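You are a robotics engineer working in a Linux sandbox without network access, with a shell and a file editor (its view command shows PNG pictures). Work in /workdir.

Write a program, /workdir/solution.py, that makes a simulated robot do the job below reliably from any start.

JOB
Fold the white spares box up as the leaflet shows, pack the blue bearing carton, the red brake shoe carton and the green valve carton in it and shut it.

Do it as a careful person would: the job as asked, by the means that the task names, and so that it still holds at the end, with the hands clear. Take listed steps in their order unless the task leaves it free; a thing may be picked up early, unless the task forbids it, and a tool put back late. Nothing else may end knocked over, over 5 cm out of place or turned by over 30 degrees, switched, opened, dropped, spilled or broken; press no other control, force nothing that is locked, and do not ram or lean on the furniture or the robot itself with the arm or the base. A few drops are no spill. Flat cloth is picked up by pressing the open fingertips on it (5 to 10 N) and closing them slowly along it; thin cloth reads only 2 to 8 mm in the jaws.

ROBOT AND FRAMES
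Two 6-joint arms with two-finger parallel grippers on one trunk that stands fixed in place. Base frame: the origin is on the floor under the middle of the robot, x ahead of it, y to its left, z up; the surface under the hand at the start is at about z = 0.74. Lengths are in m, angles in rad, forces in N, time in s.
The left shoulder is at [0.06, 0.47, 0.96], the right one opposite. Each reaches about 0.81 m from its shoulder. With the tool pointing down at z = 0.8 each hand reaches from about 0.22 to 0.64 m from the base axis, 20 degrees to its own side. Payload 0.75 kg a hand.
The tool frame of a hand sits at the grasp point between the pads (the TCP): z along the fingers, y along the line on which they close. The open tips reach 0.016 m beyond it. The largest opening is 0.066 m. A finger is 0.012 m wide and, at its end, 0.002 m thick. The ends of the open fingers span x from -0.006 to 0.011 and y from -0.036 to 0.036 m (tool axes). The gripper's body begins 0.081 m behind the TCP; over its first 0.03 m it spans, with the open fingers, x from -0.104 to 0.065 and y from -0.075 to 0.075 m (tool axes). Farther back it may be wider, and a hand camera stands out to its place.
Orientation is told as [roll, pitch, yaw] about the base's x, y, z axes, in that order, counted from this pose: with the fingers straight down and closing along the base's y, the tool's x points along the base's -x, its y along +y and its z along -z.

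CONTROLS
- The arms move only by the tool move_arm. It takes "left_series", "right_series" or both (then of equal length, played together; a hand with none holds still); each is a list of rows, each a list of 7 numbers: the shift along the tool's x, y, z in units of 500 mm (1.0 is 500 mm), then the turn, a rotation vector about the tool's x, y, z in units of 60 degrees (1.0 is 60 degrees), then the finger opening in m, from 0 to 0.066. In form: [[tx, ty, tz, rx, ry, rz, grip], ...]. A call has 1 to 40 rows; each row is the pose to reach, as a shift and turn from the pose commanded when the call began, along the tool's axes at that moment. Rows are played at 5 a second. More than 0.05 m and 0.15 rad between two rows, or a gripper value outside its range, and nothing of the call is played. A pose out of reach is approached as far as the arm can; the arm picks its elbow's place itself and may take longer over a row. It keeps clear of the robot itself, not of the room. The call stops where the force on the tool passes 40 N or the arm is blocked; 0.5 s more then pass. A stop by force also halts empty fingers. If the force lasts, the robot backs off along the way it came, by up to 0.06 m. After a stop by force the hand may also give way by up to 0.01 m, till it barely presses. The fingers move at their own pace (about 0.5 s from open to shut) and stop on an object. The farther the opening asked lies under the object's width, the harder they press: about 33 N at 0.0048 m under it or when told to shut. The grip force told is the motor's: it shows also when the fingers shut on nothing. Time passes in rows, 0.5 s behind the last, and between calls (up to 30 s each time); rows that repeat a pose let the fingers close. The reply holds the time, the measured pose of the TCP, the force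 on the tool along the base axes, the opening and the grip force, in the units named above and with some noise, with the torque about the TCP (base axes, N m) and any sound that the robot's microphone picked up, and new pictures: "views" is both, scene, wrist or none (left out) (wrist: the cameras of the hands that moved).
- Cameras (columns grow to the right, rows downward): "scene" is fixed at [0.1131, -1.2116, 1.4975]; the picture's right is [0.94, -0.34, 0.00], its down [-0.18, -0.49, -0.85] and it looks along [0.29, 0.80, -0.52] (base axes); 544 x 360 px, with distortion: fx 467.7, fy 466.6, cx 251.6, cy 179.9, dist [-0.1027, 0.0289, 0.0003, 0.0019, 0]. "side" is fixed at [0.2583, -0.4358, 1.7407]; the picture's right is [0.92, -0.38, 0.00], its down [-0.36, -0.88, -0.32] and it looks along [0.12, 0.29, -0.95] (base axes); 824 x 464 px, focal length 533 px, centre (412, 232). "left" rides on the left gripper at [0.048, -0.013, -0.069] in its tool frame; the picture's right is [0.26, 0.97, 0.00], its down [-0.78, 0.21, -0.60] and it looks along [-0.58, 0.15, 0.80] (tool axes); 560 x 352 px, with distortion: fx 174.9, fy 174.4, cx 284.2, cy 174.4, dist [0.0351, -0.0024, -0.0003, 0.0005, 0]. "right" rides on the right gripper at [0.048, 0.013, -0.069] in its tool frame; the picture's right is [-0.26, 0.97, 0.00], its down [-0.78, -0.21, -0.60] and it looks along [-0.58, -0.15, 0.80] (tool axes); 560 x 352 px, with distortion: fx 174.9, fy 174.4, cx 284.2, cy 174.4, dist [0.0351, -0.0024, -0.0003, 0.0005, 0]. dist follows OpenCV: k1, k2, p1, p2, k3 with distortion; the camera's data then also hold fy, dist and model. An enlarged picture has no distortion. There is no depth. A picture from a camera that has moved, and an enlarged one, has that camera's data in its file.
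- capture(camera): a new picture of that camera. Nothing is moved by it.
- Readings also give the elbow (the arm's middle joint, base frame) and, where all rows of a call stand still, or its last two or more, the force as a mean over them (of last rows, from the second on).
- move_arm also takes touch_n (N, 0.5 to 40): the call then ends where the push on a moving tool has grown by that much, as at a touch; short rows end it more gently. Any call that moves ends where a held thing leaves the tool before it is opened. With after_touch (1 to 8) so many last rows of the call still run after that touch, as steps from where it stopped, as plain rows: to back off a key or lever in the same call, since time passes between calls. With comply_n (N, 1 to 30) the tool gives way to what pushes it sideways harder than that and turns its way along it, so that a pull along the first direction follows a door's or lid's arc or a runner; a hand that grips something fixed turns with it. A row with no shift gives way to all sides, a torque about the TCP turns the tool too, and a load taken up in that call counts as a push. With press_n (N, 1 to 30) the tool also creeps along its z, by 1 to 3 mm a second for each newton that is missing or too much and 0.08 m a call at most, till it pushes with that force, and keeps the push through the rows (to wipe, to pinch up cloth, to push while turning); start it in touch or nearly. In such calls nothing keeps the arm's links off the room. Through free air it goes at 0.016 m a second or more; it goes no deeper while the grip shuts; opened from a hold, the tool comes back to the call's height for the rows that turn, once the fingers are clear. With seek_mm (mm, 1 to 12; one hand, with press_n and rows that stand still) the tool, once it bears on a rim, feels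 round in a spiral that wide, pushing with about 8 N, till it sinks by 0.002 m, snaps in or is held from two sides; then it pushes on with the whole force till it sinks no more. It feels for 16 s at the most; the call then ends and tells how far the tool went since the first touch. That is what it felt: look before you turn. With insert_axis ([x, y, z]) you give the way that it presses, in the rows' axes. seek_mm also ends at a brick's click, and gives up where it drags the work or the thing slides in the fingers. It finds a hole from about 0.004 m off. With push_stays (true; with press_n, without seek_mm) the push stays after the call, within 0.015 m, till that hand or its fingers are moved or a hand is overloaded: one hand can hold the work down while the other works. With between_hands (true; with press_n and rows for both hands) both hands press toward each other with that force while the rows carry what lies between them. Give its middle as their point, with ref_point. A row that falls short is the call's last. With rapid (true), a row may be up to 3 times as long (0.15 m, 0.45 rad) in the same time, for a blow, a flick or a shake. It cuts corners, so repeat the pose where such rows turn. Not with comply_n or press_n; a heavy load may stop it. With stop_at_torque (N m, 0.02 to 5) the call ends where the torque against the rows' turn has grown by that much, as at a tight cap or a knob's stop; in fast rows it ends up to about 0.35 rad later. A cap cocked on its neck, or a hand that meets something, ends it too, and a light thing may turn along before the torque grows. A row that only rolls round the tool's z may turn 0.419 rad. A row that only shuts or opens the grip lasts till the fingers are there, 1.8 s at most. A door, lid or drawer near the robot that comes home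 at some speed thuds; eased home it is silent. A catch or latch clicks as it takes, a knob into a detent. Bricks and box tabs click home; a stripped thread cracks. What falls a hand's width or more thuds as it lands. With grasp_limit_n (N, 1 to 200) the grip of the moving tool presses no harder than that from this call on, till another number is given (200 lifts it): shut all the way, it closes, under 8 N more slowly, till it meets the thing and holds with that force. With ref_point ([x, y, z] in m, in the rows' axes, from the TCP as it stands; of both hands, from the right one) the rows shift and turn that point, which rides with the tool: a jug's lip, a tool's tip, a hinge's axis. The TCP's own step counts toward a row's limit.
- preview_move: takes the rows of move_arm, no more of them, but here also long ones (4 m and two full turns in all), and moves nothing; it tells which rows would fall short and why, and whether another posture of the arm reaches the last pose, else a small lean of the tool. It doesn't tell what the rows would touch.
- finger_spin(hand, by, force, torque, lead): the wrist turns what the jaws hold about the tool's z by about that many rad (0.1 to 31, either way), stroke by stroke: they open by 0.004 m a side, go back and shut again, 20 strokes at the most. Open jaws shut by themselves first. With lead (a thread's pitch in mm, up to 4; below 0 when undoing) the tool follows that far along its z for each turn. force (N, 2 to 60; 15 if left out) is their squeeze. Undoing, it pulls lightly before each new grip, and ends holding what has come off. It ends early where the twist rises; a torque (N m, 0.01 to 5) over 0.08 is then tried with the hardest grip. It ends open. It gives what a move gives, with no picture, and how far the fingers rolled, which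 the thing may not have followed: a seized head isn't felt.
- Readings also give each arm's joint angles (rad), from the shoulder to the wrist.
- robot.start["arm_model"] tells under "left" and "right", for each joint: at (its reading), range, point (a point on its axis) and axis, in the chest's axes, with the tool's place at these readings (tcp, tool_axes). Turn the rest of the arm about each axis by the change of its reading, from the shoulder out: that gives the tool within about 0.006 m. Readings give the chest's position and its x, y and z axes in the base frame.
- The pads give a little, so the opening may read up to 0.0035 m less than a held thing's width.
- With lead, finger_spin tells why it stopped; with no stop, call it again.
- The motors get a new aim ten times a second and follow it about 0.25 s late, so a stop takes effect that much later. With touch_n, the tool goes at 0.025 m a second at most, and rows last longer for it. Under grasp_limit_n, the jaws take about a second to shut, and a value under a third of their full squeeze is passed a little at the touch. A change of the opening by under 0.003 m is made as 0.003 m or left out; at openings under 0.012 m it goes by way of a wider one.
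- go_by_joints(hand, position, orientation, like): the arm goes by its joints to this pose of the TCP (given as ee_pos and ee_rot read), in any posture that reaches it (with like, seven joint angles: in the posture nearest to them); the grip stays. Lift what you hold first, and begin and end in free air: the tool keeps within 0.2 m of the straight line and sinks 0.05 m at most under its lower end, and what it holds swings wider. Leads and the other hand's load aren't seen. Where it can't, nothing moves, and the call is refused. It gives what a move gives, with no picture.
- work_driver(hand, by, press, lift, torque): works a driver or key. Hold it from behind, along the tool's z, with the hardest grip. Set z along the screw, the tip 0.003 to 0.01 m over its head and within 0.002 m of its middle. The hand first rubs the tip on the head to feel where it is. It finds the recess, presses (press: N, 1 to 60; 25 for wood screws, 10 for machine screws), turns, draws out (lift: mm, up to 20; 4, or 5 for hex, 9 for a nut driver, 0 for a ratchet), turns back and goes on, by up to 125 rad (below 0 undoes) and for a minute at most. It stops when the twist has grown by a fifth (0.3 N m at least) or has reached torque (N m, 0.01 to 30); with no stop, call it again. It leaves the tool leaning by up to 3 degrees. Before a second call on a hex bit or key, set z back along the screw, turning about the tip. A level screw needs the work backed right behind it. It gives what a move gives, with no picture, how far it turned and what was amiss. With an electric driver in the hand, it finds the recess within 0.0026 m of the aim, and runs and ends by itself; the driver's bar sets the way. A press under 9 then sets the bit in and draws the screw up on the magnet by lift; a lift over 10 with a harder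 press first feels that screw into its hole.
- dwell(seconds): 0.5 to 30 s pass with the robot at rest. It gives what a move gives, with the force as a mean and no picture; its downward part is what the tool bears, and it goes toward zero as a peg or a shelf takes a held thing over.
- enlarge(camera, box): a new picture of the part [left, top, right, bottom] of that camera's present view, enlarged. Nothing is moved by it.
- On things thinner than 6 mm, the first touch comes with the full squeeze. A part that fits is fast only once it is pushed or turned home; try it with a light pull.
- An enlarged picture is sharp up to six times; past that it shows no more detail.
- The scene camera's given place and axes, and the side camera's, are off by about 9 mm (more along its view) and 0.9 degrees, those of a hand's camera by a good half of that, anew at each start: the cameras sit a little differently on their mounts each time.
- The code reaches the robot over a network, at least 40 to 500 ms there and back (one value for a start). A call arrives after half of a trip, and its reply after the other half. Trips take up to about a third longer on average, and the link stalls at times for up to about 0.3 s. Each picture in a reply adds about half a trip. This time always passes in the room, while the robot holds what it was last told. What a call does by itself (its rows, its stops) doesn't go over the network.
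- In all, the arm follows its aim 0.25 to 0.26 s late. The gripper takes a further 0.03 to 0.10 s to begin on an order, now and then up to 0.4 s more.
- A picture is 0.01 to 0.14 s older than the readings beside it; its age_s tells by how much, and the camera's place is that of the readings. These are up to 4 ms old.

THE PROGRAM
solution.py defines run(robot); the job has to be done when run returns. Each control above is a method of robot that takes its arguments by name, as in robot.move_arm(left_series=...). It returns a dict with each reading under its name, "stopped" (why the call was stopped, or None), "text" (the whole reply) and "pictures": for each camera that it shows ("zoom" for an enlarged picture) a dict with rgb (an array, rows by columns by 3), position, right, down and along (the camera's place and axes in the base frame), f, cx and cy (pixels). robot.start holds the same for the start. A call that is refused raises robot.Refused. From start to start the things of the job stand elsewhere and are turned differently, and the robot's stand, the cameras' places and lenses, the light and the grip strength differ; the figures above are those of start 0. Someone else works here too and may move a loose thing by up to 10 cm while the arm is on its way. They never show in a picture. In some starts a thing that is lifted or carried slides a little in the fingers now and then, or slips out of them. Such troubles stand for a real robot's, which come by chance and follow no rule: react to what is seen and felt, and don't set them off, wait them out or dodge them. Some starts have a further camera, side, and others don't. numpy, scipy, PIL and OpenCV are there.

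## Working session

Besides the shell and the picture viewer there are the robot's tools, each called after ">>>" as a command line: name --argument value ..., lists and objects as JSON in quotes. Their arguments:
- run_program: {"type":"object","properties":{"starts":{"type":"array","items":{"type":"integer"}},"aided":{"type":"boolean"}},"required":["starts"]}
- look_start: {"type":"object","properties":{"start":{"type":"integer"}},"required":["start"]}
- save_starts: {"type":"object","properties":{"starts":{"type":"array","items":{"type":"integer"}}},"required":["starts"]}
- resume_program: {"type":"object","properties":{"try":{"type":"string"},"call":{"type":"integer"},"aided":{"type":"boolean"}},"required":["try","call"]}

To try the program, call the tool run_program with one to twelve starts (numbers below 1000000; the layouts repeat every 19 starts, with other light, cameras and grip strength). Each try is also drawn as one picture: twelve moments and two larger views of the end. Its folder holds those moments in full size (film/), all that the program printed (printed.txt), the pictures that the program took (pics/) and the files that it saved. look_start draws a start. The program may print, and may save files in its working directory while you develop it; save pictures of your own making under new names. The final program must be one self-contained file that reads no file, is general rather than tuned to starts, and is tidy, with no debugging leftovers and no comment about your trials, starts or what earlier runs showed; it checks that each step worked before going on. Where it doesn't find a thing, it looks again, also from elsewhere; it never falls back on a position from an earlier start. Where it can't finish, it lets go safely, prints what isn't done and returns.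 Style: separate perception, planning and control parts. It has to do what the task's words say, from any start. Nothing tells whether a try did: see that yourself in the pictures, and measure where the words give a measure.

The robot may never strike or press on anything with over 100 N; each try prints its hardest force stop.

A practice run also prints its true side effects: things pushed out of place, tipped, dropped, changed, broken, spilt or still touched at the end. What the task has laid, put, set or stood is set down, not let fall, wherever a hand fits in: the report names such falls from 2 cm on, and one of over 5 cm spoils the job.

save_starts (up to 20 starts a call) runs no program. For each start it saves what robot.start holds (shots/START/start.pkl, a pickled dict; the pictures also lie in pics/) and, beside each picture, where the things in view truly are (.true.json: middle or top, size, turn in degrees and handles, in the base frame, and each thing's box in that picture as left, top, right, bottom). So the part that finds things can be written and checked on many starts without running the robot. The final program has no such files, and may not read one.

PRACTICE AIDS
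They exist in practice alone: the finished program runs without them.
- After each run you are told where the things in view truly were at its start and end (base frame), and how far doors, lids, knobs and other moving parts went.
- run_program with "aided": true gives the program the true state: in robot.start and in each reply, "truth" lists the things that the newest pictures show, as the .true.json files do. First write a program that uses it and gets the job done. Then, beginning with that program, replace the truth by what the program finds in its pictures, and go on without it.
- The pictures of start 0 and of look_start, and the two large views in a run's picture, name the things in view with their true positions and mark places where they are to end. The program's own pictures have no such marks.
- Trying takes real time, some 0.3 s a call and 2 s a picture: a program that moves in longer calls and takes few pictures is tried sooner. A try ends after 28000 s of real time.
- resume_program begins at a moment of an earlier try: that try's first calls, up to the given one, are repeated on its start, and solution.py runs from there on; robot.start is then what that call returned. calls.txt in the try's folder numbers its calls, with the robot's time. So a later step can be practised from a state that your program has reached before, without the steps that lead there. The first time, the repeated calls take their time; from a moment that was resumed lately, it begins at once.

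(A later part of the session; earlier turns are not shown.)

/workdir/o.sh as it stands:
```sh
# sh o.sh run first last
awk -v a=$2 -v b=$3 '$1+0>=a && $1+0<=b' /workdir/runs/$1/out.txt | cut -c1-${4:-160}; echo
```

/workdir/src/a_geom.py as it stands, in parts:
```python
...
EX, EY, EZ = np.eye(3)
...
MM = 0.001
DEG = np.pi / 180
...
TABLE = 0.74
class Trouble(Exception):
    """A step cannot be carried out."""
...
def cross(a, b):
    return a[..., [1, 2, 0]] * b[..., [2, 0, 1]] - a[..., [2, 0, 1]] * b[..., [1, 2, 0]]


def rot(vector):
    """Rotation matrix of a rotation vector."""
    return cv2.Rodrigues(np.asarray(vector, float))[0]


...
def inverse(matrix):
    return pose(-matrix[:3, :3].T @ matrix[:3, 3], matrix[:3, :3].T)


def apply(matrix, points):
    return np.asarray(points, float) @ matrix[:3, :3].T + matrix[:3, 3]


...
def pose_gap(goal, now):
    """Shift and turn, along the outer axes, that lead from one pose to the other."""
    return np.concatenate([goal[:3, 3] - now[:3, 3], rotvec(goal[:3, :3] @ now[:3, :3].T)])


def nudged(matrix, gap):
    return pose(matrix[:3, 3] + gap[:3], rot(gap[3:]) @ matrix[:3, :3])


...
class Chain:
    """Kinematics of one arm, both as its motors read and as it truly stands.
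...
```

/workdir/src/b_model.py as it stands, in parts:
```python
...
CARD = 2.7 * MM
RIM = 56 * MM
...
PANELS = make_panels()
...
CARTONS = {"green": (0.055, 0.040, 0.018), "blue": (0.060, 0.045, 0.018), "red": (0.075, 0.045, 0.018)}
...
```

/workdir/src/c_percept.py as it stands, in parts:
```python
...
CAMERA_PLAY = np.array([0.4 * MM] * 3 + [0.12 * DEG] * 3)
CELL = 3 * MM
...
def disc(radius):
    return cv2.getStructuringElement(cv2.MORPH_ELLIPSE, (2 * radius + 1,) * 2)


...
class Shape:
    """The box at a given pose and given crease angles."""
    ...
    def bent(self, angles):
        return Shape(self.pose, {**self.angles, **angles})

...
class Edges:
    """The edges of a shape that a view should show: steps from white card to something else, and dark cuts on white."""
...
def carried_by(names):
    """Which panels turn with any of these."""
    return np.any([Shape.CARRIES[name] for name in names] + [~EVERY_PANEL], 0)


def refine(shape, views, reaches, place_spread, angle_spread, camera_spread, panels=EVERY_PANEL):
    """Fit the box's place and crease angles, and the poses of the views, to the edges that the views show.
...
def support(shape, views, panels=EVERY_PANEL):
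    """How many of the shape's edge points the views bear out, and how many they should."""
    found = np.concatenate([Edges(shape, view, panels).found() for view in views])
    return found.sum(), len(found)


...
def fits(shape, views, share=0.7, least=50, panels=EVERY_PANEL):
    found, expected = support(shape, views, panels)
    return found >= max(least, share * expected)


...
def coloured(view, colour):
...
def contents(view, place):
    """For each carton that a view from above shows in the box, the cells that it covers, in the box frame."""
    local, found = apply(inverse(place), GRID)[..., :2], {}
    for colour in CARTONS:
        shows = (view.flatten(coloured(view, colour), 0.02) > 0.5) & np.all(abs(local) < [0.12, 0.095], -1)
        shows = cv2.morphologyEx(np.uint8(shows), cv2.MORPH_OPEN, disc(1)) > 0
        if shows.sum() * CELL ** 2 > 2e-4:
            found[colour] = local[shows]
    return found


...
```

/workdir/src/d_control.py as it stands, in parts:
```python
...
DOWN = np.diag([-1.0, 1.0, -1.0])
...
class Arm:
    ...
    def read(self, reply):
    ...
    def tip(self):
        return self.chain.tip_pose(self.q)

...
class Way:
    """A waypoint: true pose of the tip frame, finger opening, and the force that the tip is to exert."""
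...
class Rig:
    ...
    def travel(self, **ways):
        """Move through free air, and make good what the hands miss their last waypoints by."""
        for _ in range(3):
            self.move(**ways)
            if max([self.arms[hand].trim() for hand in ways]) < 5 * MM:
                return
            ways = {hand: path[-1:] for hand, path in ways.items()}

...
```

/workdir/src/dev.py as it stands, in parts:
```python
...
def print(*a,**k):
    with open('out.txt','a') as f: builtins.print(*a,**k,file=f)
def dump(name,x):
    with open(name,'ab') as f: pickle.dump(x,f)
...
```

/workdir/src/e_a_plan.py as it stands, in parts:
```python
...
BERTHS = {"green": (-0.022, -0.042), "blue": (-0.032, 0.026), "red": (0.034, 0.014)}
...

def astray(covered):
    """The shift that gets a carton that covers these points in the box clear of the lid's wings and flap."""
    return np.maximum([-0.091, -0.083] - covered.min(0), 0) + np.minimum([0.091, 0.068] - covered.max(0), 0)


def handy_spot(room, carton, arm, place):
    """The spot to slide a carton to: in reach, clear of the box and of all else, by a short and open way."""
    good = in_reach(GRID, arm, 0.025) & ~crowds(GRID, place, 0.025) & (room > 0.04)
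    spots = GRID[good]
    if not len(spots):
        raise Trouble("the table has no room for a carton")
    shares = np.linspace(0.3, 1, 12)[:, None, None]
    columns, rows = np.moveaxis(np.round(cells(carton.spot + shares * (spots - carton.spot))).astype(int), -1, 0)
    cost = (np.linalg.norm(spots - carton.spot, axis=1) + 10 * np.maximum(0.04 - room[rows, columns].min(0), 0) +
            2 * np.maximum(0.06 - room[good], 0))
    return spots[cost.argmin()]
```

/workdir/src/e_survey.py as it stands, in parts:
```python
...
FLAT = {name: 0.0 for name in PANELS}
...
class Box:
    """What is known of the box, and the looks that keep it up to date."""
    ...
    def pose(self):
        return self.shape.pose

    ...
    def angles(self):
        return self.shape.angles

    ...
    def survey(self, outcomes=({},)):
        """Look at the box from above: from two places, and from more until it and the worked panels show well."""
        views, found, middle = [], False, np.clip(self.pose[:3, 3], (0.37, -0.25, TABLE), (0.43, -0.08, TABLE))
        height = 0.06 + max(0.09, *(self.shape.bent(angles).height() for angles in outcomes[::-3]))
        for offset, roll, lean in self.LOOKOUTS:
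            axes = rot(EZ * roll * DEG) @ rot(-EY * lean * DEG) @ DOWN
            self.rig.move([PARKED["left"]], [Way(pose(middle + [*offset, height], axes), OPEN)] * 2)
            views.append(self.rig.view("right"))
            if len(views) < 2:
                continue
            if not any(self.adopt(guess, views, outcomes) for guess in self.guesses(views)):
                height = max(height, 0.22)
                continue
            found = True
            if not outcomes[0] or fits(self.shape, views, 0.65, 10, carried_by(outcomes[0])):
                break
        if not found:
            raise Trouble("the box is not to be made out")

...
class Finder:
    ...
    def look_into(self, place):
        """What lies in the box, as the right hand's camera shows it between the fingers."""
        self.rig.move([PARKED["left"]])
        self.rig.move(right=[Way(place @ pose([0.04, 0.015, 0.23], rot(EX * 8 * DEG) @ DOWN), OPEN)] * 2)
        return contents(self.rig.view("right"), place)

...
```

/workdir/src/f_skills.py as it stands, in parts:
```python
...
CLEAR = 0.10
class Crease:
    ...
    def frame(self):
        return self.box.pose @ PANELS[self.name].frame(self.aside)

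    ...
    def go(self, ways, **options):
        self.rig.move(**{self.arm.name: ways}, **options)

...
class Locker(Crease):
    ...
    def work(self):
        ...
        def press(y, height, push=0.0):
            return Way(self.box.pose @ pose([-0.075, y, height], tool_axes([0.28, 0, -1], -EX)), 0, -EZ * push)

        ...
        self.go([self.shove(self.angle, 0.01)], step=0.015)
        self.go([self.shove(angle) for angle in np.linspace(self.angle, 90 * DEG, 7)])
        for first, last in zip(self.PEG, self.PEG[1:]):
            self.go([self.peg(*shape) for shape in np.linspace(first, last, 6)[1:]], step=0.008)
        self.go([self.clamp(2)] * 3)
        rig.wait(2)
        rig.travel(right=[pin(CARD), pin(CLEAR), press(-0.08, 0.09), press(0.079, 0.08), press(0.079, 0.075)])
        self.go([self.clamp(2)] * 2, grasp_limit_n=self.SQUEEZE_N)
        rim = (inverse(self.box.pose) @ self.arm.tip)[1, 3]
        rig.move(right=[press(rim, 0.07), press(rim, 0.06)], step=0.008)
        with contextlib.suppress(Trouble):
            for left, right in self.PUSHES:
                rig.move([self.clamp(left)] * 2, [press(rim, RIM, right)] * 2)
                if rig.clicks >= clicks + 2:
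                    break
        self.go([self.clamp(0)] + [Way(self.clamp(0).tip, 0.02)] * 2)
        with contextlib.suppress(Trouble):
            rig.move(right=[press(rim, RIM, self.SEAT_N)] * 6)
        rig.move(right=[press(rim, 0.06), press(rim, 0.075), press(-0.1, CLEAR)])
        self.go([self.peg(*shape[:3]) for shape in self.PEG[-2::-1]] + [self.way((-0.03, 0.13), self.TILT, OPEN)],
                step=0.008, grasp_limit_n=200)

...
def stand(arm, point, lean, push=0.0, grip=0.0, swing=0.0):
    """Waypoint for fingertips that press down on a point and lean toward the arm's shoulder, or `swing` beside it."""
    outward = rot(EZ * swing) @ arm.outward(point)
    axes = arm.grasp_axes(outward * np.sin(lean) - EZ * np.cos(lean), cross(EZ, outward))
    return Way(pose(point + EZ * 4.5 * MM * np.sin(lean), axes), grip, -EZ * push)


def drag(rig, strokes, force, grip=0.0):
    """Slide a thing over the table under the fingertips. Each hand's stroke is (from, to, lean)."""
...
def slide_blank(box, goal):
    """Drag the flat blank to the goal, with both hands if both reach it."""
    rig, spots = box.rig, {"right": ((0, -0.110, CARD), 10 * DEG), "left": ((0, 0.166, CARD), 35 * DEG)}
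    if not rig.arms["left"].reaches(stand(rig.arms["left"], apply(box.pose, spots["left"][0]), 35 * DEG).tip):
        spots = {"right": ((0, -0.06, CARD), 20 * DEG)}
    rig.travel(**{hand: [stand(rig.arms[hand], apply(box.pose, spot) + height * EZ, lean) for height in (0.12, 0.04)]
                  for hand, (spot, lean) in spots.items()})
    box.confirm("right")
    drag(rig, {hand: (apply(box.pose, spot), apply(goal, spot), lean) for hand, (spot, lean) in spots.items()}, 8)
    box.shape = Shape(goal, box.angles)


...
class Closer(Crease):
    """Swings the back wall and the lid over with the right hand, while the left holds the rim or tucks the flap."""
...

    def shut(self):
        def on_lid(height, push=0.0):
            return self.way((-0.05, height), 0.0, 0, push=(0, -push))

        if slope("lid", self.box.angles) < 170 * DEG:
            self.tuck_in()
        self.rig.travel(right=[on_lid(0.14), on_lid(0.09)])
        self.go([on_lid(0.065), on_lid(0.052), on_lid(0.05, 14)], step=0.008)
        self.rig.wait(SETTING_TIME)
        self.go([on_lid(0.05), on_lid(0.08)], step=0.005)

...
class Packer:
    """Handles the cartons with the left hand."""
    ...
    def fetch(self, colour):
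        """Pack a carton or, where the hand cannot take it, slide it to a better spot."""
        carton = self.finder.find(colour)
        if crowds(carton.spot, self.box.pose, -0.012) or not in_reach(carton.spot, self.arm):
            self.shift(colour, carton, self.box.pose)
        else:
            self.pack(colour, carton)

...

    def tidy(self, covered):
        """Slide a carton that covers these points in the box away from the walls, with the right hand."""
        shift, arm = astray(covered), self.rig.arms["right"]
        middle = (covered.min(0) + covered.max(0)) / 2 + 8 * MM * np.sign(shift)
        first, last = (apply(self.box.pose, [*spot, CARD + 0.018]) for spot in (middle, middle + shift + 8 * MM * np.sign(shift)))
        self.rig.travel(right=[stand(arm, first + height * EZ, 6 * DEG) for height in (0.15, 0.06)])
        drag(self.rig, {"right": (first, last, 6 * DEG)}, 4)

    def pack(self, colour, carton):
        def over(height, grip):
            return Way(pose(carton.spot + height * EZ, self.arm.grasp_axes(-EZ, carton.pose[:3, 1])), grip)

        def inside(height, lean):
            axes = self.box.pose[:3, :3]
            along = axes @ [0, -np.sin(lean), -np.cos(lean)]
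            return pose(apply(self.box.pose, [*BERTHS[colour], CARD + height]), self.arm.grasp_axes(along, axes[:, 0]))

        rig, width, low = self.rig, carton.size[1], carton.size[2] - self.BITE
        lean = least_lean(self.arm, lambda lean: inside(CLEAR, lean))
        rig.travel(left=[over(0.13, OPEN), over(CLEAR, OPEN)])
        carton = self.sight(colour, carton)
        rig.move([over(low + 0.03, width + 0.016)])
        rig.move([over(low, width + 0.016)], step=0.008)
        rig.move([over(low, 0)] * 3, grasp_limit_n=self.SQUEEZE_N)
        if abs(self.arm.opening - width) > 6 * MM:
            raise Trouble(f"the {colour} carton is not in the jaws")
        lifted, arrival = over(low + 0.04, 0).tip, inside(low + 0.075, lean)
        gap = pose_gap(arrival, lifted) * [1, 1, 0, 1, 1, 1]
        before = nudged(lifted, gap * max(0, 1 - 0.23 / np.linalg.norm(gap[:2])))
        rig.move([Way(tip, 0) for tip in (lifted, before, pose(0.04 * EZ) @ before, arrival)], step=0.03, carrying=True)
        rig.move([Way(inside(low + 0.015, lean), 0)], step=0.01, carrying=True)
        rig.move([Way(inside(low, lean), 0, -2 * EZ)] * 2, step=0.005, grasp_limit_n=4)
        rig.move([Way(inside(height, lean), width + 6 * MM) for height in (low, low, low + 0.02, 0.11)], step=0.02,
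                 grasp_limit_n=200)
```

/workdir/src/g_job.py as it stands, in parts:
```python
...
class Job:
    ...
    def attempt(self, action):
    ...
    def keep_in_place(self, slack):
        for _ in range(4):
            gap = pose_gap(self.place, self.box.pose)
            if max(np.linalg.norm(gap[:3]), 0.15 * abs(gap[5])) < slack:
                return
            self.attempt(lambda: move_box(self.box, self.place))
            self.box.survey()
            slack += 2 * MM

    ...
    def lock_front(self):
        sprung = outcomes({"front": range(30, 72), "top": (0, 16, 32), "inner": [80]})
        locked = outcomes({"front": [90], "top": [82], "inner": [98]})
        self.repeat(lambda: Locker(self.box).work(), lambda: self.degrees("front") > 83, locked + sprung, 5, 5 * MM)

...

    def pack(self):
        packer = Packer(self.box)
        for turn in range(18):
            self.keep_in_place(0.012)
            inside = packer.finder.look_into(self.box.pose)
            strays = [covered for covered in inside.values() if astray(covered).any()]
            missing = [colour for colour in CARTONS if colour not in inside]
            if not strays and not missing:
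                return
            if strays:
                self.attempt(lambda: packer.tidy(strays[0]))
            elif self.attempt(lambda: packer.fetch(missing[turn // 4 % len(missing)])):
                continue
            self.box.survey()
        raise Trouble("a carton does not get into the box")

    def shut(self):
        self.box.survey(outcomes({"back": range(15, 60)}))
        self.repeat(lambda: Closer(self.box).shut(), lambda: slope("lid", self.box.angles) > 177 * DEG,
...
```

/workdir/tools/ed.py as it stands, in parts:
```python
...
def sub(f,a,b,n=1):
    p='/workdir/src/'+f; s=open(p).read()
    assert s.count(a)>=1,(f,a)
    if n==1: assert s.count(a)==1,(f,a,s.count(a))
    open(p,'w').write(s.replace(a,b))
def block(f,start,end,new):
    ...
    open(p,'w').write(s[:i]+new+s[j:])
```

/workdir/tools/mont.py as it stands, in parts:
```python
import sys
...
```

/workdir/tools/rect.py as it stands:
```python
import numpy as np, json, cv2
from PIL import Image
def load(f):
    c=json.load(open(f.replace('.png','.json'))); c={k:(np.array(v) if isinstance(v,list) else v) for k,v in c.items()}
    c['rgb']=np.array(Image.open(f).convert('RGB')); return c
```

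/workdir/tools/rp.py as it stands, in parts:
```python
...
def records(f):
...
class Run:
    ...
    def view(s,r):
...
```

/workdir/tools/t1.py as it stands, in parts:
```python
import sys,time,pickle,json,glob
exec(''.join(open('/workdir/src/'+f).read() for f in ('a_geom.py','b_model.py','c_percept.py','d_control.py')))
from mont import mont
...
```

View /workdir/v/a.png

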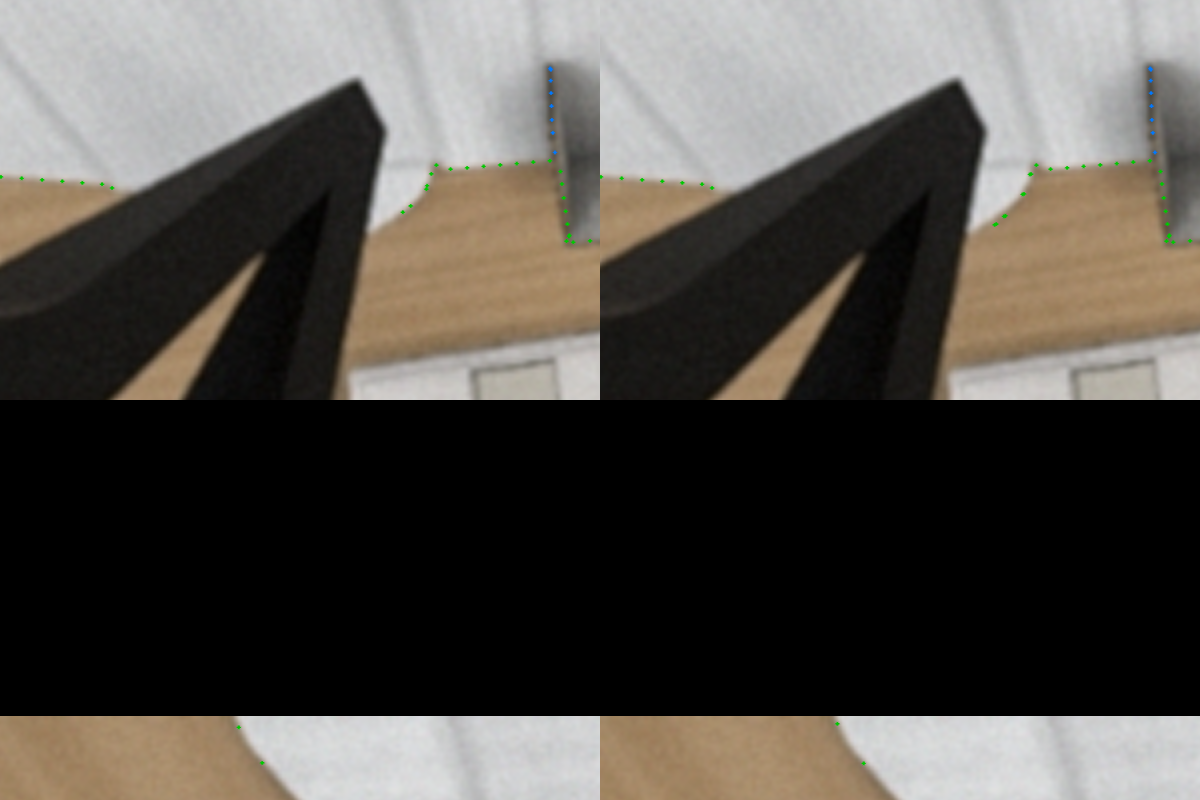

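```bash
cd /workdir && cat > /tmp/a.py <<'E'
exec(open('/workdir/tools/rp.py').read())
from multiprocessing import Pool
cv2.setNumThreads(1)
def one(d):
    R=Run(d); out=[]
    for L in R.looks:
        if not L['worked'][0] or not L['ok']: continue
        vs=[R.view(r) for r in L['views']]
        sh=refine(Shape(*L['out']),vs,(4,3,2),[1e-4,1e-4,1e-3],{},CAMERA_PLAY)[0]
        name=list(L['worked'][0])[0]; mv=carried_by(L['worked'][0])
        out.append((name,len(vs),L['ang'].get(name,0)/DEG,sh.angles[name]/DEG,[support(sh,[v],mv)[0] for v in vs]))
    return out
if __name__=='__main__':
    with Pool(os.cpu_count()) as p: A=sum(p.map(one,sorted(glob.glob('/workdir/runs/057_*'))),[])
    pickle.dump(A,open('/tmp/A.pkl','wb'))
    for name in sorted({a[0] for a in A}):
        for lo,hi in ((-20,60),(60,200)):
            B=[a for a in A if a[0]==name and lo<=a[2]<hi]
            if not B: continue
            n=[sum(a[4]) for a in B]; e=[a[3]-a[2] for a in B]
            per=[[a[4][i] for a in B if len(a[4])>i] for i in range(5)]
            print('%-15s %s n=%d pts %d..%d..%d err %.1f..%.1f'%(name,lo,len(B),min(n),np.median(n),max(n),min(e),max(e)),['%d(%d)'%(np.median(x),len(x)) for x in per if x])
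E
nproc; time python3 /tmp/a.py
```

```text
2
back            -20 n=24 pts 135..151..189 err -0.7..-0.1 ['96(24)', '59(24)']
back            60 n=12 pts 95..111..149 err 0.3..0.8 ['44(12)', '65(12)']
far back ear    60 n=12 pts 30..31..33 err 0.5..1.4 ['14(12)', '17(12)']
far front ear   60 n=24 pts 6..13..20 err -1.1..3.5 ['0(24)', '7(24)', '13(12)']
far side        -20 n=27 pts 65..79..97 err -0.7..3.6 ['32(27)', '42(27)']
far side        60 n=12 pts 66..72..80 err -0.3..1.1 ['30(12)', '43(12)']
far wing        -20 n=31 pts 15..19..28 err -2.9..35.1 ['10(31)', '9(31)']
far wing        60 n=16 pts 7..11..18 err 0.8..1.5 ['3(16)', '6(16)', '8(4)']
flap            -20 n=21 pts 19..28..37 err -3.2..3.5 ['28(21)', '0(21)']
flap            60 n=12 pts 15..22..26 err 0.5..2.3 ['22(12)', '0(12)']
front           -20 n=37 pts 33..52..109 err -1.0..2.4 ['12(37)', '34(37)']
front           60 n=12 pts 58..64..75 err 0.8..1.4 ['15(12)', '50(12)']
inner           -20 n=26 pts 41..50..63 err -0.6..3.4 ['11(26)', '39(26)']
inner           60 n=12 pts 43..60..82 err -2.8..1.5 ['9(12)', '50(12)']
near back ear   60 n=12 pts 19..26..27 err 0.2..1.2 ['9(12)', '17(12)']
near front ear  60 n=12 pts 13..16..20 err -0.9..1.2 ['10(12)', '5(12)']
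near side       -20 n=19 pts 17..37..62 err -1.3..5.1 ['14(19)', '27(19)']
near side       60 n=12 pts 113..137..155 err -0.2..0.3 ['111(12)', '27(12)']
near wing       -20 n=16 pts 25..26..33 err -0.5..0.3 ['22(16)', '4(16)']
near wing       60 n=12 pts 37..39..61 err -0.1..0.3 ['36(12)', '3(12)']
real	0m17.040s
user	0m32.553s
sys	0m0.528s
```

```bash
cd /workdir && cat > /tmp/a.py <<'E'
exec(open('/workdir/tools/rp.py').read())
R=Run('/workdir/runs/057_start112')
LO=list(Box.LOOKOUTS)+[((0.08,-0.22),45,8),((0.1,-0.2),0,10),((0.08,-0.2),90,8),((0.06,-0.26),60,10),((0.1,0.05),45,10)]
seen=set()
for L in R.looks:
    if not L['worked'][0]: continue
    name=list(L['worked'][0])[0]; key=(name,int(L['ang'][name]/DEG//20))
    if key in seen: continue
    seen.add(key)
    v=R.view(L['views'][0]); sh=Shape(L['B'],{**FLAT,**L['ang']}); mv=carried_by(L['worked'][0])
    middle=np.clip(sh.pose[:3,3],(0.37,-0.25,TABLE),(0.43,-0.08,TABLE))
    height=0.06+max(0.09,*(sh.bent(a).height() for a in L['worked'][::-3]))
    o=[]
    for off,roll,lean in LO:
        axes=rot(EZ*roll*DEG)@rot(-EY*lean*DEG)@DOWN
        v.pose=pose(middle+[*off,height],axes)@pose(-Chain.TIP)@R.chains['right'].mount
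        e=Edges(sh,v,mv); cr=sh.frames[list(PANELS).index(name)]@PANELS[name].frame()
        t=(cross(e.point-cr[:3,3],e.gradient)@cr[:3,1])*DEG
        o.append('%3d/%4.1f'%(len(t),np.sqrt((t**2).sum())))
    print('%-15s %3d h%.2f'%(name,L['ang'][name]/DEG,height),*o)
E
python3 /tmp/a.py
```

```text
near side        12 h0.15  11/ 0.4  23/ 1.2  29/ 1.3   0/ 0.0  27/ 1.0   0/ 0.0   0/ 0.0  22/ 1.4  21/ 1.8   0/ 0.0
near side        25 h0.15  11/ 1.7  29/ 0.6  25/ 2.6   0/ 0.0  32/ 0.8   0/ 0.0   0/ 0.0  13/ 0.8  21/ 0.9   0/ 0.0
near side        85 h0.15 116/12.3  25/ 2.9  71/ 6.7   0/ 0.0  22/ 3.3   0/ 0.0   0/ 0.0  10/ 1.8  21/ 5.0   0/ 0.0
far side          0 h0.15  41/ 1.8  40/ 1.5  34/ 1.5  39/ 1.6  54/ 1.7  24/ 0.9  44/ 1.9  60/ 1.1  50/ 1.3  40/ 1.9
far side         25 h0.15  36/ 1.1  46/ 0.8  25/ 0.9  27/ 0.7  69/ 1.0  30/ 0.4  63/ 0.4  79/ 0.9  77/ 0.7  73/ 0.5
far side         86 h0.15  29/ 1.4  41/ 2.7  30/ 1.1  22/ 2.4  51/ 2.3   8/ 1.0  28/ 5.5  31/ 3.0  33/ 2.6  29/ 5.0
far front ear    89 h0.15   0/ 0.0   8/ 0.5  13/ 1.6  10/ 2.6   8/ 0.5   0/ 0.0   0/ 0.0   4/ 0.2   0/ 0.0   9/ 1.9
far back ear     90 h0.15  15/ 1.9  16/ 1.5  12/ 2.6  13/ 2.2  16/ 1.0   1/ 0.6   5/ 0.8   8/ 0.8   4/ 0.3   0/ 0.0
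near back ear    89 h0.15   9/ 1.8  15/ 1.3  18/ 2.8   7/ 2.0   0/ 0.0   7/ 2.2   0/ 0.0   0/ 0.0  12/ 1.2   0/ 0.0
near front ear   89 h0.15  11/ 1.7   7/ 0.6   8/ 1.2   0/ 0.0   3/ 0.1   0/ 0.0   0/ 0.0   0/ 0.0   0/ 0.0   0/ 0.0
inner            14 h0.15  18/ 2.1  38/ 1.4  29/ 1.1  19/ 1.8  21/ 1.0   0/ 0.0   0/ 0.0  31/ 1.3   5/ 0.8  24/ 1.2
inner            24 h0.15  17/ 1.4  44/ 1.2  39/ 0.8  19/ 1.2  21/ 0.9   0/ 0.0   0/ 0.0  30/ 1.1   6/ 0.7  23/ 0.7
inner            79 h0.15  14/ 2.6  48/ 0.9  29/ 1.8  20/ 3.0  35/ 0.6  10/ 0.4   0/ 0.0  54/ 0.7  12/ 0.4  20/ 2.7
front            23 h0.15  13/ 2.1  42/ 0.6  38/ 2.0  21/ 3.0  33/ 0.6  14/ 0.5   0/ 0.0  35/ 0.5   3/ 0.3  26/ 3.1
front            49 h0.15  60/10.7  33/ 2.2  69/ 5.5  32/ 9.1  35/ 1.5   9/ 1.0   0/ 0.0  35/ 1.3   5/ 0.7  37/ 9.0
front            89 h0.15  16/ 4.4  51/ 2.1  35/ 3.5  14/ 4.3  23/ 1.3   0/ 0.0   0/ 0.0  38/ 1.3   3/ 0.4  10/ 3.1
near wing        11 h0.15  23/ 1.5   4/ 0.2   0/ 0.0   0/ 0.0   6/ 0.4   0/ 0.0   0/ 0.0   9/ 1.1   3/ 0.2   0/ 0.0
near wing        24 h0.15  23/ 2.3   7/ 0.1   0/ 0.0   0/ 0.0  11/ 0.2   0/ 0.0   0/ 0.0  10/ 0.8   4/ 0.3   0/ 0.0
near wing        86 h0.15  59/ 6.1   1/ 0.5   0/ 0.0   0/ 0.0   8/ 2.4   0/ 0.0   0/ 0.0  10/ 1.6   3/ 0.3   0/ 0.0
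far wing          6 h0.15   7/ 0.3   8/ 0.6  14/ 1.2  16/ 0.8  21/ 0.9  22/ 0.5  23/ 0.6  23/ 0.3  29/ 0.5   0/ 0.0
far wing         87 h0.15   3/ 0.2   6/ 1.1   8/ 0.9  22/ 2.0  22/ 2.2  15/ 3.5  19/ 4.8   5/ 1.3  22/ 3.1   0/ 0.0
flap             13 h0.15  36/ 2.0   0/ 0.0   0/ 0.0  15/ 1.6   8/ 0.5   0/ 0.0   7/ 0.4   0/ 0.0   2/ 0.0   0/ 0.0
flap             28 h0.15  28/ 1.2   0/ 0.0   0/ 0.0  19/ 1.3  13/ 0.9   2/ 0.0  12/ 0.3   0/ 0.0  10/ 0.1   0/ 0.0
flap             86 h0.15  21/ 1.8   0/ 0.0   0/ 0.0  20/ 1.8  15/ 4.4   4/ 0.3  11/ 2.0   0/ 0.0  12/ 3.3   0/ 0.0
back             40 h0.26  99/ 4.3  69/26.5  62/ 5.7  57/ 5.6 119/21.3  75/21.1  54/14.2 107/31.1 115/28.1   0/ 0.0
back             87 h0.27  32/ 2.7  43/ 1.0  31/ 3.3  26/ 3.0  35/ 0.5  30/ 0.4  11/ 1.1  47/ 0.8  38/ 0.5   0/ 0.0
```

```bash
cd /workdir && for d in runs/057_start*; do grep INSIDE $d/out.txt | tail -1; done; sh o.sh 054_start29 568 582 150; sh o.sh 054_start35 624 632 150
```

```text
519  INSIDE green 103 [-43. -64.] [-26.  -7.] blue 150 [-55.  -1.] [-8. 63.] red 170 [ 11. -24.] [57. 52.]
613  INSIDE green 112 [-40. -69.] [-20. -11.] blue 151 [-56.  -2.] [-9. 60.] red 170 [  8. -20.] [55. 56.]
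590  INSIDE green 107 [-19. -65.] [-1. -9.] blue 147 [-55.  -3.] [-9. 60.] red 199 [  9. -21.] [57. 56.]
521  INSIDE green 104 [-41. -64.] [-23.  -7.] blue 143 [-31.  -2.] [-9. 61.] red 181 [ 10. -20.] [57. 56.]
567  INSIDE green 107 [-20. -69.] [ -1. -13.] blue 109 [-56.  -1.] [-8. 59.] red 168 [ 10. -23.] [56. 54.]
517  INSIDE green 105 [-42. -64.] [-25.  -7.] blue 45 [-46.  -2.] [-8. 59.] red 178 [  9. -21.] [56. 56.]
514  INSIDE green 88 [-42. -62.] [-25.  -8.] blue 97 [-54.  -2.] [-9. 62.] red 174 [ 10. -22.] [55. 55.]
532  INSIDE green 108 [-43. -64.] [-22.  -7.] blue 147 [-53.  -2.] [-7. 61.] red 183 [ 10. -20.] [57. 57.]
526  INSIDE green 111 [-20. -62.] [-1. -5.] blue 111 [-54.  -1.] [-8. 60.] red 183 [ 10. -19.] [57. 58.]
524  INSIDE green 104 [-44. -65.] [-26.  -9.] blue 145 [-28.  -2.] [-6. 61.] red 171 [ 11. -20.] [56. 57.]
551  INSIDE green 111 [-44. -68.] [-23. -10.] blue 147 [-33.  -7.] [-8. 57.] red 175 [  8. -22.] [33. 55.]
524  INSIDE green 106 [-19. -66.] [ -2. -10.] blue 73 [-51.  -1.] [-10.  57.] red 176 [ 12. -19.] [59. 58.]
568 t1209 l(69 324 101) e(-1 1 1) g65.8/0
570  CARTON red [0.387 0.238] (array([75., 45., 18.]), array([ 72., 323.]), 'err', array([ 1.7, -1.8]), 0)
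571 t1211 l(69 323 38) e(-2 0 2) g60.7/0
572 t1213 l(70 323 5) e(-2 -0 -1) g60.7/0
573 t1215 l(70 323 4) e(-1 -0 -2) g44.4/13
574 t1218 l(52 178 86) e(18 164 -3) g3.5/0 red [0.398, 0.155, 0.749] 146.0 STOP stopped in row 9 (left hand): the held thing left the tool; the comman
575 t1219 l(52 178 86) e(0 0 0) g16.1/0
576 t1221 l(51 186 155) e(1 1 -0) g28.1/0
577 t1223 l(36 214 215) e(1 1 0) g40.0/0
581  LOOK True 371/385 err(1.1 0.0 -0.1) top 84/78
582 t1231 l(-4 398 271) e(0 -1 1) g66.0/0

625  CARTON blue [0.591 0.298] (array([60., 45., 18.]), array([283., 340.]), 'err', array([ 1.7, -0.7]), 1)
626 t1328 l(281 341 35) e(-2 1 -1) g61.0/0
627 t1330 l(281 340 5) e(-2 1 -1) g61.0/0
628 t1332 l(281 340 2) e(-2 1 -4) g44.4/12
629 t1333 l(283 336 84) e(315 310 -5) g26.6/0 blue [0.582, 0.306, 0.749] -145.0 STOP stopped in row 5 (left hand): the held thing left the tool; the c
630 t1334 l(285 338 83) e(1 2 -1) g38.6/0
631 t1336 l(286 340 150) e(2 1 -3) g50.6/0
632 t1338 l(260 357 206) e(0 2 -4) g62.6/0
```

```bash
cd /workdir && cat > /tmp/a.py <<'E'
exec(open('/workdir/tools/rp.py').read())
R=Run('/workdir/runs/057_start112')
C=records(R.d+'/contents.pkl')
v=R.view(C[-1]['view']); Image.open(v.file).resize((1120,704)).save('/workdir/v/a.png')
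E
python3 /tmp/a.py; cat tools/res.py; cat tools/ed.py
```

```text
"python3 tools/res.py runs/xxx call step [last]: writes src/res.py with the controller's state at that call"
import sys,pickle,base64,logs,os,glob
d=sys.argv[1].rstrip('/'); L=[e for e in logs.read(d) if e['n']<=int(sys.argv[2])]; e=dict(L[-1]); k=d.split('start')[-1]
e['reply']=[x for x in L if 'left_ee_pos' in x['reply']][-1]['reply']; del e['kw']
c=[f for f in sorted(glob.glob('/workdir/runs/*_start%s/cal.pkl'%k)) if f.split('/')[-2]<=d.split('/')[-1]][-1]
e['chains'],e['gauge']=pickle.load(open(c,'rb')); e['AM']=pickle.load(open('/workdir/shots/0/start.pkl','rb'))['arm_model']
e['step']=sys.argv[3]; e['last']=(sys.argv[4:] or [''])[0]
open('/workdir/src/res.py','w').write('\nimport base64\nRES=pickle.loads(base64.b64decode(%r))\n'%base64.b64encode(pickle.dumps(e)))
import re
def sub(f,a,b,n=1):
    p='/workdir/src/'+f; s=open(p).read()
    assert s.count(a)>=1,(f,a)
    if n==1: assert s.count(a)==1,(f,a,s.count(a))
    open(p,'w').write(s.replace(a,b))
def block(f,start,end,new):
    p='/workdir/src/'+f; s=open(p).read(); i=s.index(start); j=s.index(end,i+1) if end else len(s)
    open(p,'w').write(s[:i]+new+s[j:])
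```

View /workdir/v/a.png

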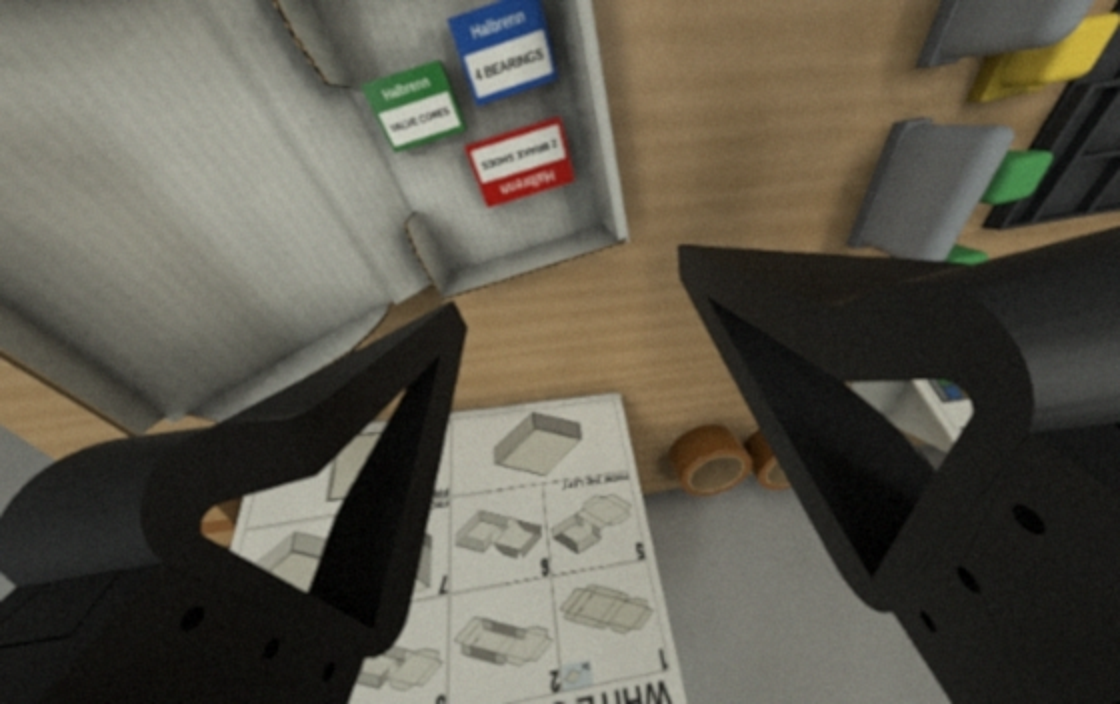

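```bash
cd /workdir && cat > /tmp/a.py <<'E'
exec(open('/workdir/tools/rp.py').read())
W=Image.new('RGB',(1200,800))
for i,k in enumerate((43,70)):
    R=Run('/workdir/runs/057_start%d'%k)
    C=records(R.d+'/contents.pkl')
    v=R.view(C[-1]['view']); 
    im=np.uint8(np.clip(v.rgb*200,0,255)); m=im.copy()
    for c,col in (('red',(255,0,0)),('green',(0,255,0)),('blue',(0,0,255))): m[coloured(v,c)>0]=col
    for j,x in enumerate((im,m)): W.paste(Image.fromarray(x).crop((170,0,320,100)).resize((600,400),Image.NEAREST),(600*j,400*i))
    print(v.smooth[10:44:3,248].round(2), v.lens['rgb'][10:44:6,248], C[-1]['view']['white'])
W.save('/workdir/v/a.png')
E
python3 /tmp/a.py
```

```text
[[1.12 1.14 1.19]
 [1.16 1.16 1.17]
 [1.11 1.11 1.13]
 [0.86 0.86 0.87]
 [0.76 0.77 0.77]
 [1.04 1.05 1.06]
 [1.15 1.16 1.17]
 [1.12 1.14 1.18]
 [0.57 0.68 0.92]
 [0.26 0.39 0.68]
 [0.36 0.38 0.44]
 [0.47 0.46 0.46]] [[251 250 238]
 [248 244 228]
 [176 174 163]
 [249 246 230]
 [113 136 175]
 [ 80  80  81]] [1.0368041 1.0196711 0.9435246]
[[0.23 0.41 0.78]
 [0.68 0.77 0.97]
 [1.12 1.14 1.18]
 [1.13 1.15 1.16]
 [1.   1.01 1.02]
 [0.81 0.81 0.83]
 [0.94 0.95 0.97]
 [1.12 1.13 1.15]
 [1.13 1.14 1.16]
 [0.99 1.04 1.14]
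 [0.37 0.49 0.78]
 [0.31 0.38 0.57]] [[ 33  58 107]
 [177 168 161]
 [157 147 140]
 [151 142 136]
 [176 165 158]
 [ 45  59  99]] [1.0670048 0.9981313 0.9348638]
```

View /workdir/v/a.png

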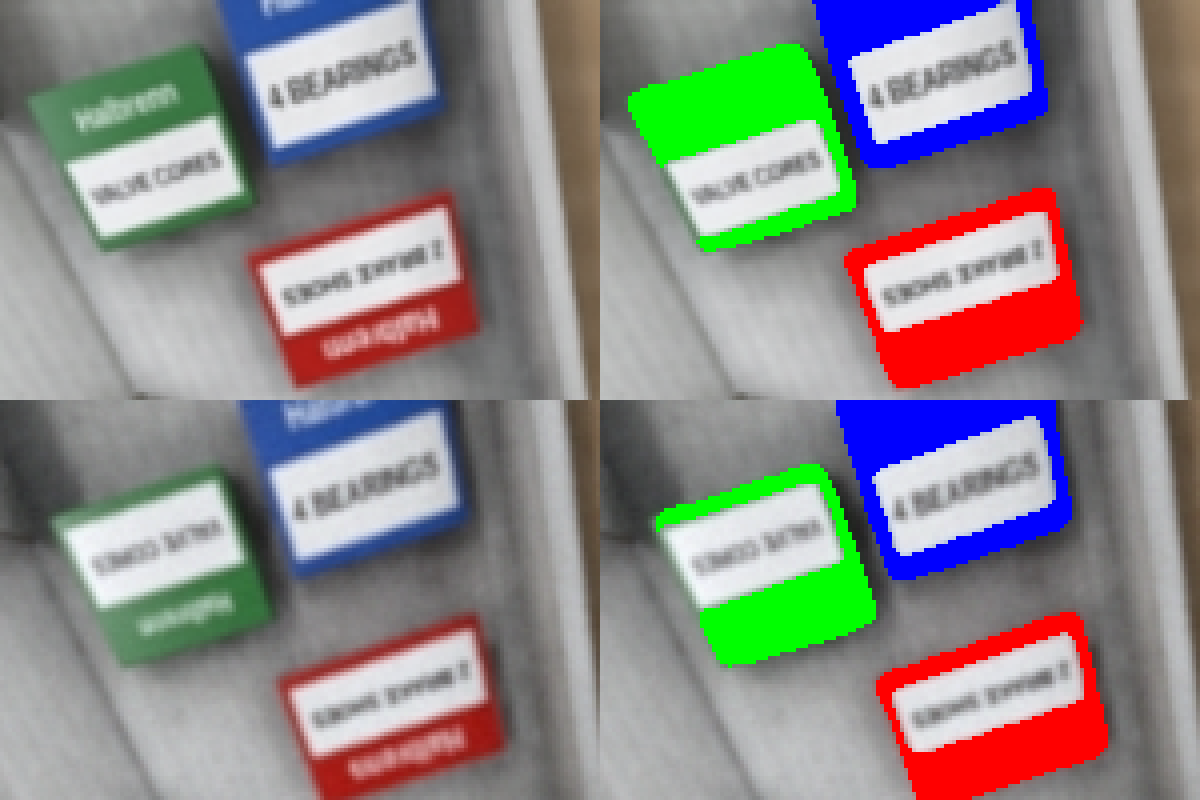

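```bash
cd /workdir && cp -r src old/src_057 && cat > /tmp/e.py <<'E'
exec(open('/workdir/tools/ed.py').read())
sub('e_survey.py','fits(self.shape, views, 0.65, 10, carried_by','fits(self.shape, views, 0.65, 28, carried_by')
sub('e_survey.py','pose([0.04, 0.015, 0.23]','pose([-0.02, 0.015, 0.23]')
sub('c_percept.py','''        shows = cv2.morphologyEx(np.uint8(shows), cv2.MORPH_OPEN, disc(1)) > 0
''','''        shows = cv2.morphologyEx(cv2.morphologyEx(np.uint8(shows), cv2.MORPH_CLOSE, disc(5)), cv2.MORPH_OPEN, disc(1)) > 0
''')
block('e_a_plan.py','def astray(','def handy_spot','''def in_the_way(covered, missing):
    """Whether a carton that covers these points in the box lies where the lid's wings and flap or a missing carton go."""
    by_walls = (covered < [-0.091, -0.083]) | (covered > [0.091, 0.069])
    in_berths = [np.all(abs(covered - BERTHS[colour]) < np.array(CARTONS[colour][1::-1]) / 2 - CELL, 1) for colour in missing]
    return by_walls.any() or np.any(in_berths)


''')
block('f_skills.py','    def tidy(','    def pack(','''    def tidy(self, colour, covered):
        """Slide a carton that covers these points in the box to its berth, with the right hand."""
        arm, middle = self.rig.arms["right"], covered.mean(0)
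        inward = -0.1 * middle
        first, last = (apply(self.box.pose, [*(spot + inward), CARD + CARTONS[colour][2]]) for spot in (middle, BERTHS[colour]))
        self.rig.travel(right=[stand(arm, first + height * EZ, 6 * DEG, 0, 0.012) for height in (0.15, 0.06)])
        drag(self.rig, {"right": (first, last, 6 * DEG)}, 4, 0.012)

''')
sub('f_skills.py','for hand, (spot, lean) in spots.items()}, 8)','for hand, (spot, lean) in spots.items()}, 6)')
sub('f_skills.py','''        rim = (inverse(self.box.pose) @ self.arm.tip)[1, 3]
''','''        rim = (inverse(self.box.pose) @ self.arm.tip)[1, 3] + 2 * MM
''')
sub('f_skills.py','''        with contextlib.suppress(Trouble):
            rig.move(right=[press(rim, RIM, self.SEAT_N)] * 6)
        rig.move(right=[press(rim, 0.06), press(rim, 0.075), press(-0.1, CLEAR)])
''','''        _, y, height = apply(inverse(self.box.pose), rig.arms["right"].tip[:3, 3])
        with contextlib.suppress(Trouble):
            if height > RIM - 8 * MM:
                rig.move(right=[press(rim, RIM, self.SEAT_N)] * 6)
        rig.move(right=[press(y, 0.06), press(y, 0.075), press(-0.1, CLEAR)])
''')
sub('g_job.py','"top": [82], "inner": [98]','"top": [86], "inner": [94]')
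sub('g_job.py','''        for _ in range(4):
            gap''','''        for _ in range(6):
            gap''')
block('g_job.py','    def pack(','    def shut(','''    def pack(self):
        packer, tidied = Packer(self.box), dict.fromkeys(CARTONS, 0)
        for turn in range(24):
            self.keep_in_place(0.012)
            inside = packer.finder.look_into(self.box.pose)
            missing = [colour for colour in CARTONS if colour not in inside]
            strays = [colour for colour, covered in inside.items() if tidied[colour] < 3 and in_the_way(covered, missing)]
            if not strays and not missing:
                return
            if strays:
                tidied[strays[0]] += 1
                self.attempt(lambda: packer.tidy(strays[0], inside[strays[0]]))
            elif self.attempt(lambda: packer.fetch(missing[turn // 4 % len(missing)])):
                continue
            self.box.survey()
        raise Trouble("a carton does not get into the box")

''')
E
python3 /tmp/e.py
cat > src/x.py <<'E'

_pack=Packer.pack
DICE={}
def pack(s,colour,carton):
    rig=s.rig
    if 'r' not in DICE: DICE['r']=np.random.default_rng(int(abs(carton.spot[0])*1e6))
    r=DICE['r']
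    if colour in DICE or r.random()>0.55:
        DICE[colour]=1; return _pack(s,colour,carton)
    mv=rig.move
    def move(left=None,right=None,**k):
        if k.get('carrying') and len(left)==4:
            DICE[colour]=1
            a,b=left[2].tip,left[3].tip; f=r.uniform(0.4,1.0); t=nudged(a,pose_gap(b,a)*f)
            print(rig.n,' INJECT drop',colour,(apply(inverse(s.box.pose),t[:3,3])*1000).round())
            mv(left[:3]+[Way(t,0)],**k); mv([Way(t,0.055)]*2)
            raise Trouble('injected slip')
        return mv(left,right,**k)
    rig.move=move
    try: return _pack(s,colour,carton)
    finally: del rig.move
Packer.pack=pack
_tuck=Closer.tuck_in
def tuck(s):
    if 'tuck' not in DICE and DICE['r'].random()<0.5:
        print(s.rig.n,' INJECT no flap push'); f=s.on_flap
        s.on_flap=lambda lid,flap,push=0.0,away=0.0: f(lid,84,0,max(away,0.03))
    DICE['tuck']=1
    _tuck(s)
Closer.tuck_in=tuck
E
sh b.sh src/x.py && timeout 500 python3 tools/mock.py 1 2>&1 | tail -8
```

```text
The box is folded, packed and shut.
1 mock ok 734 252
```

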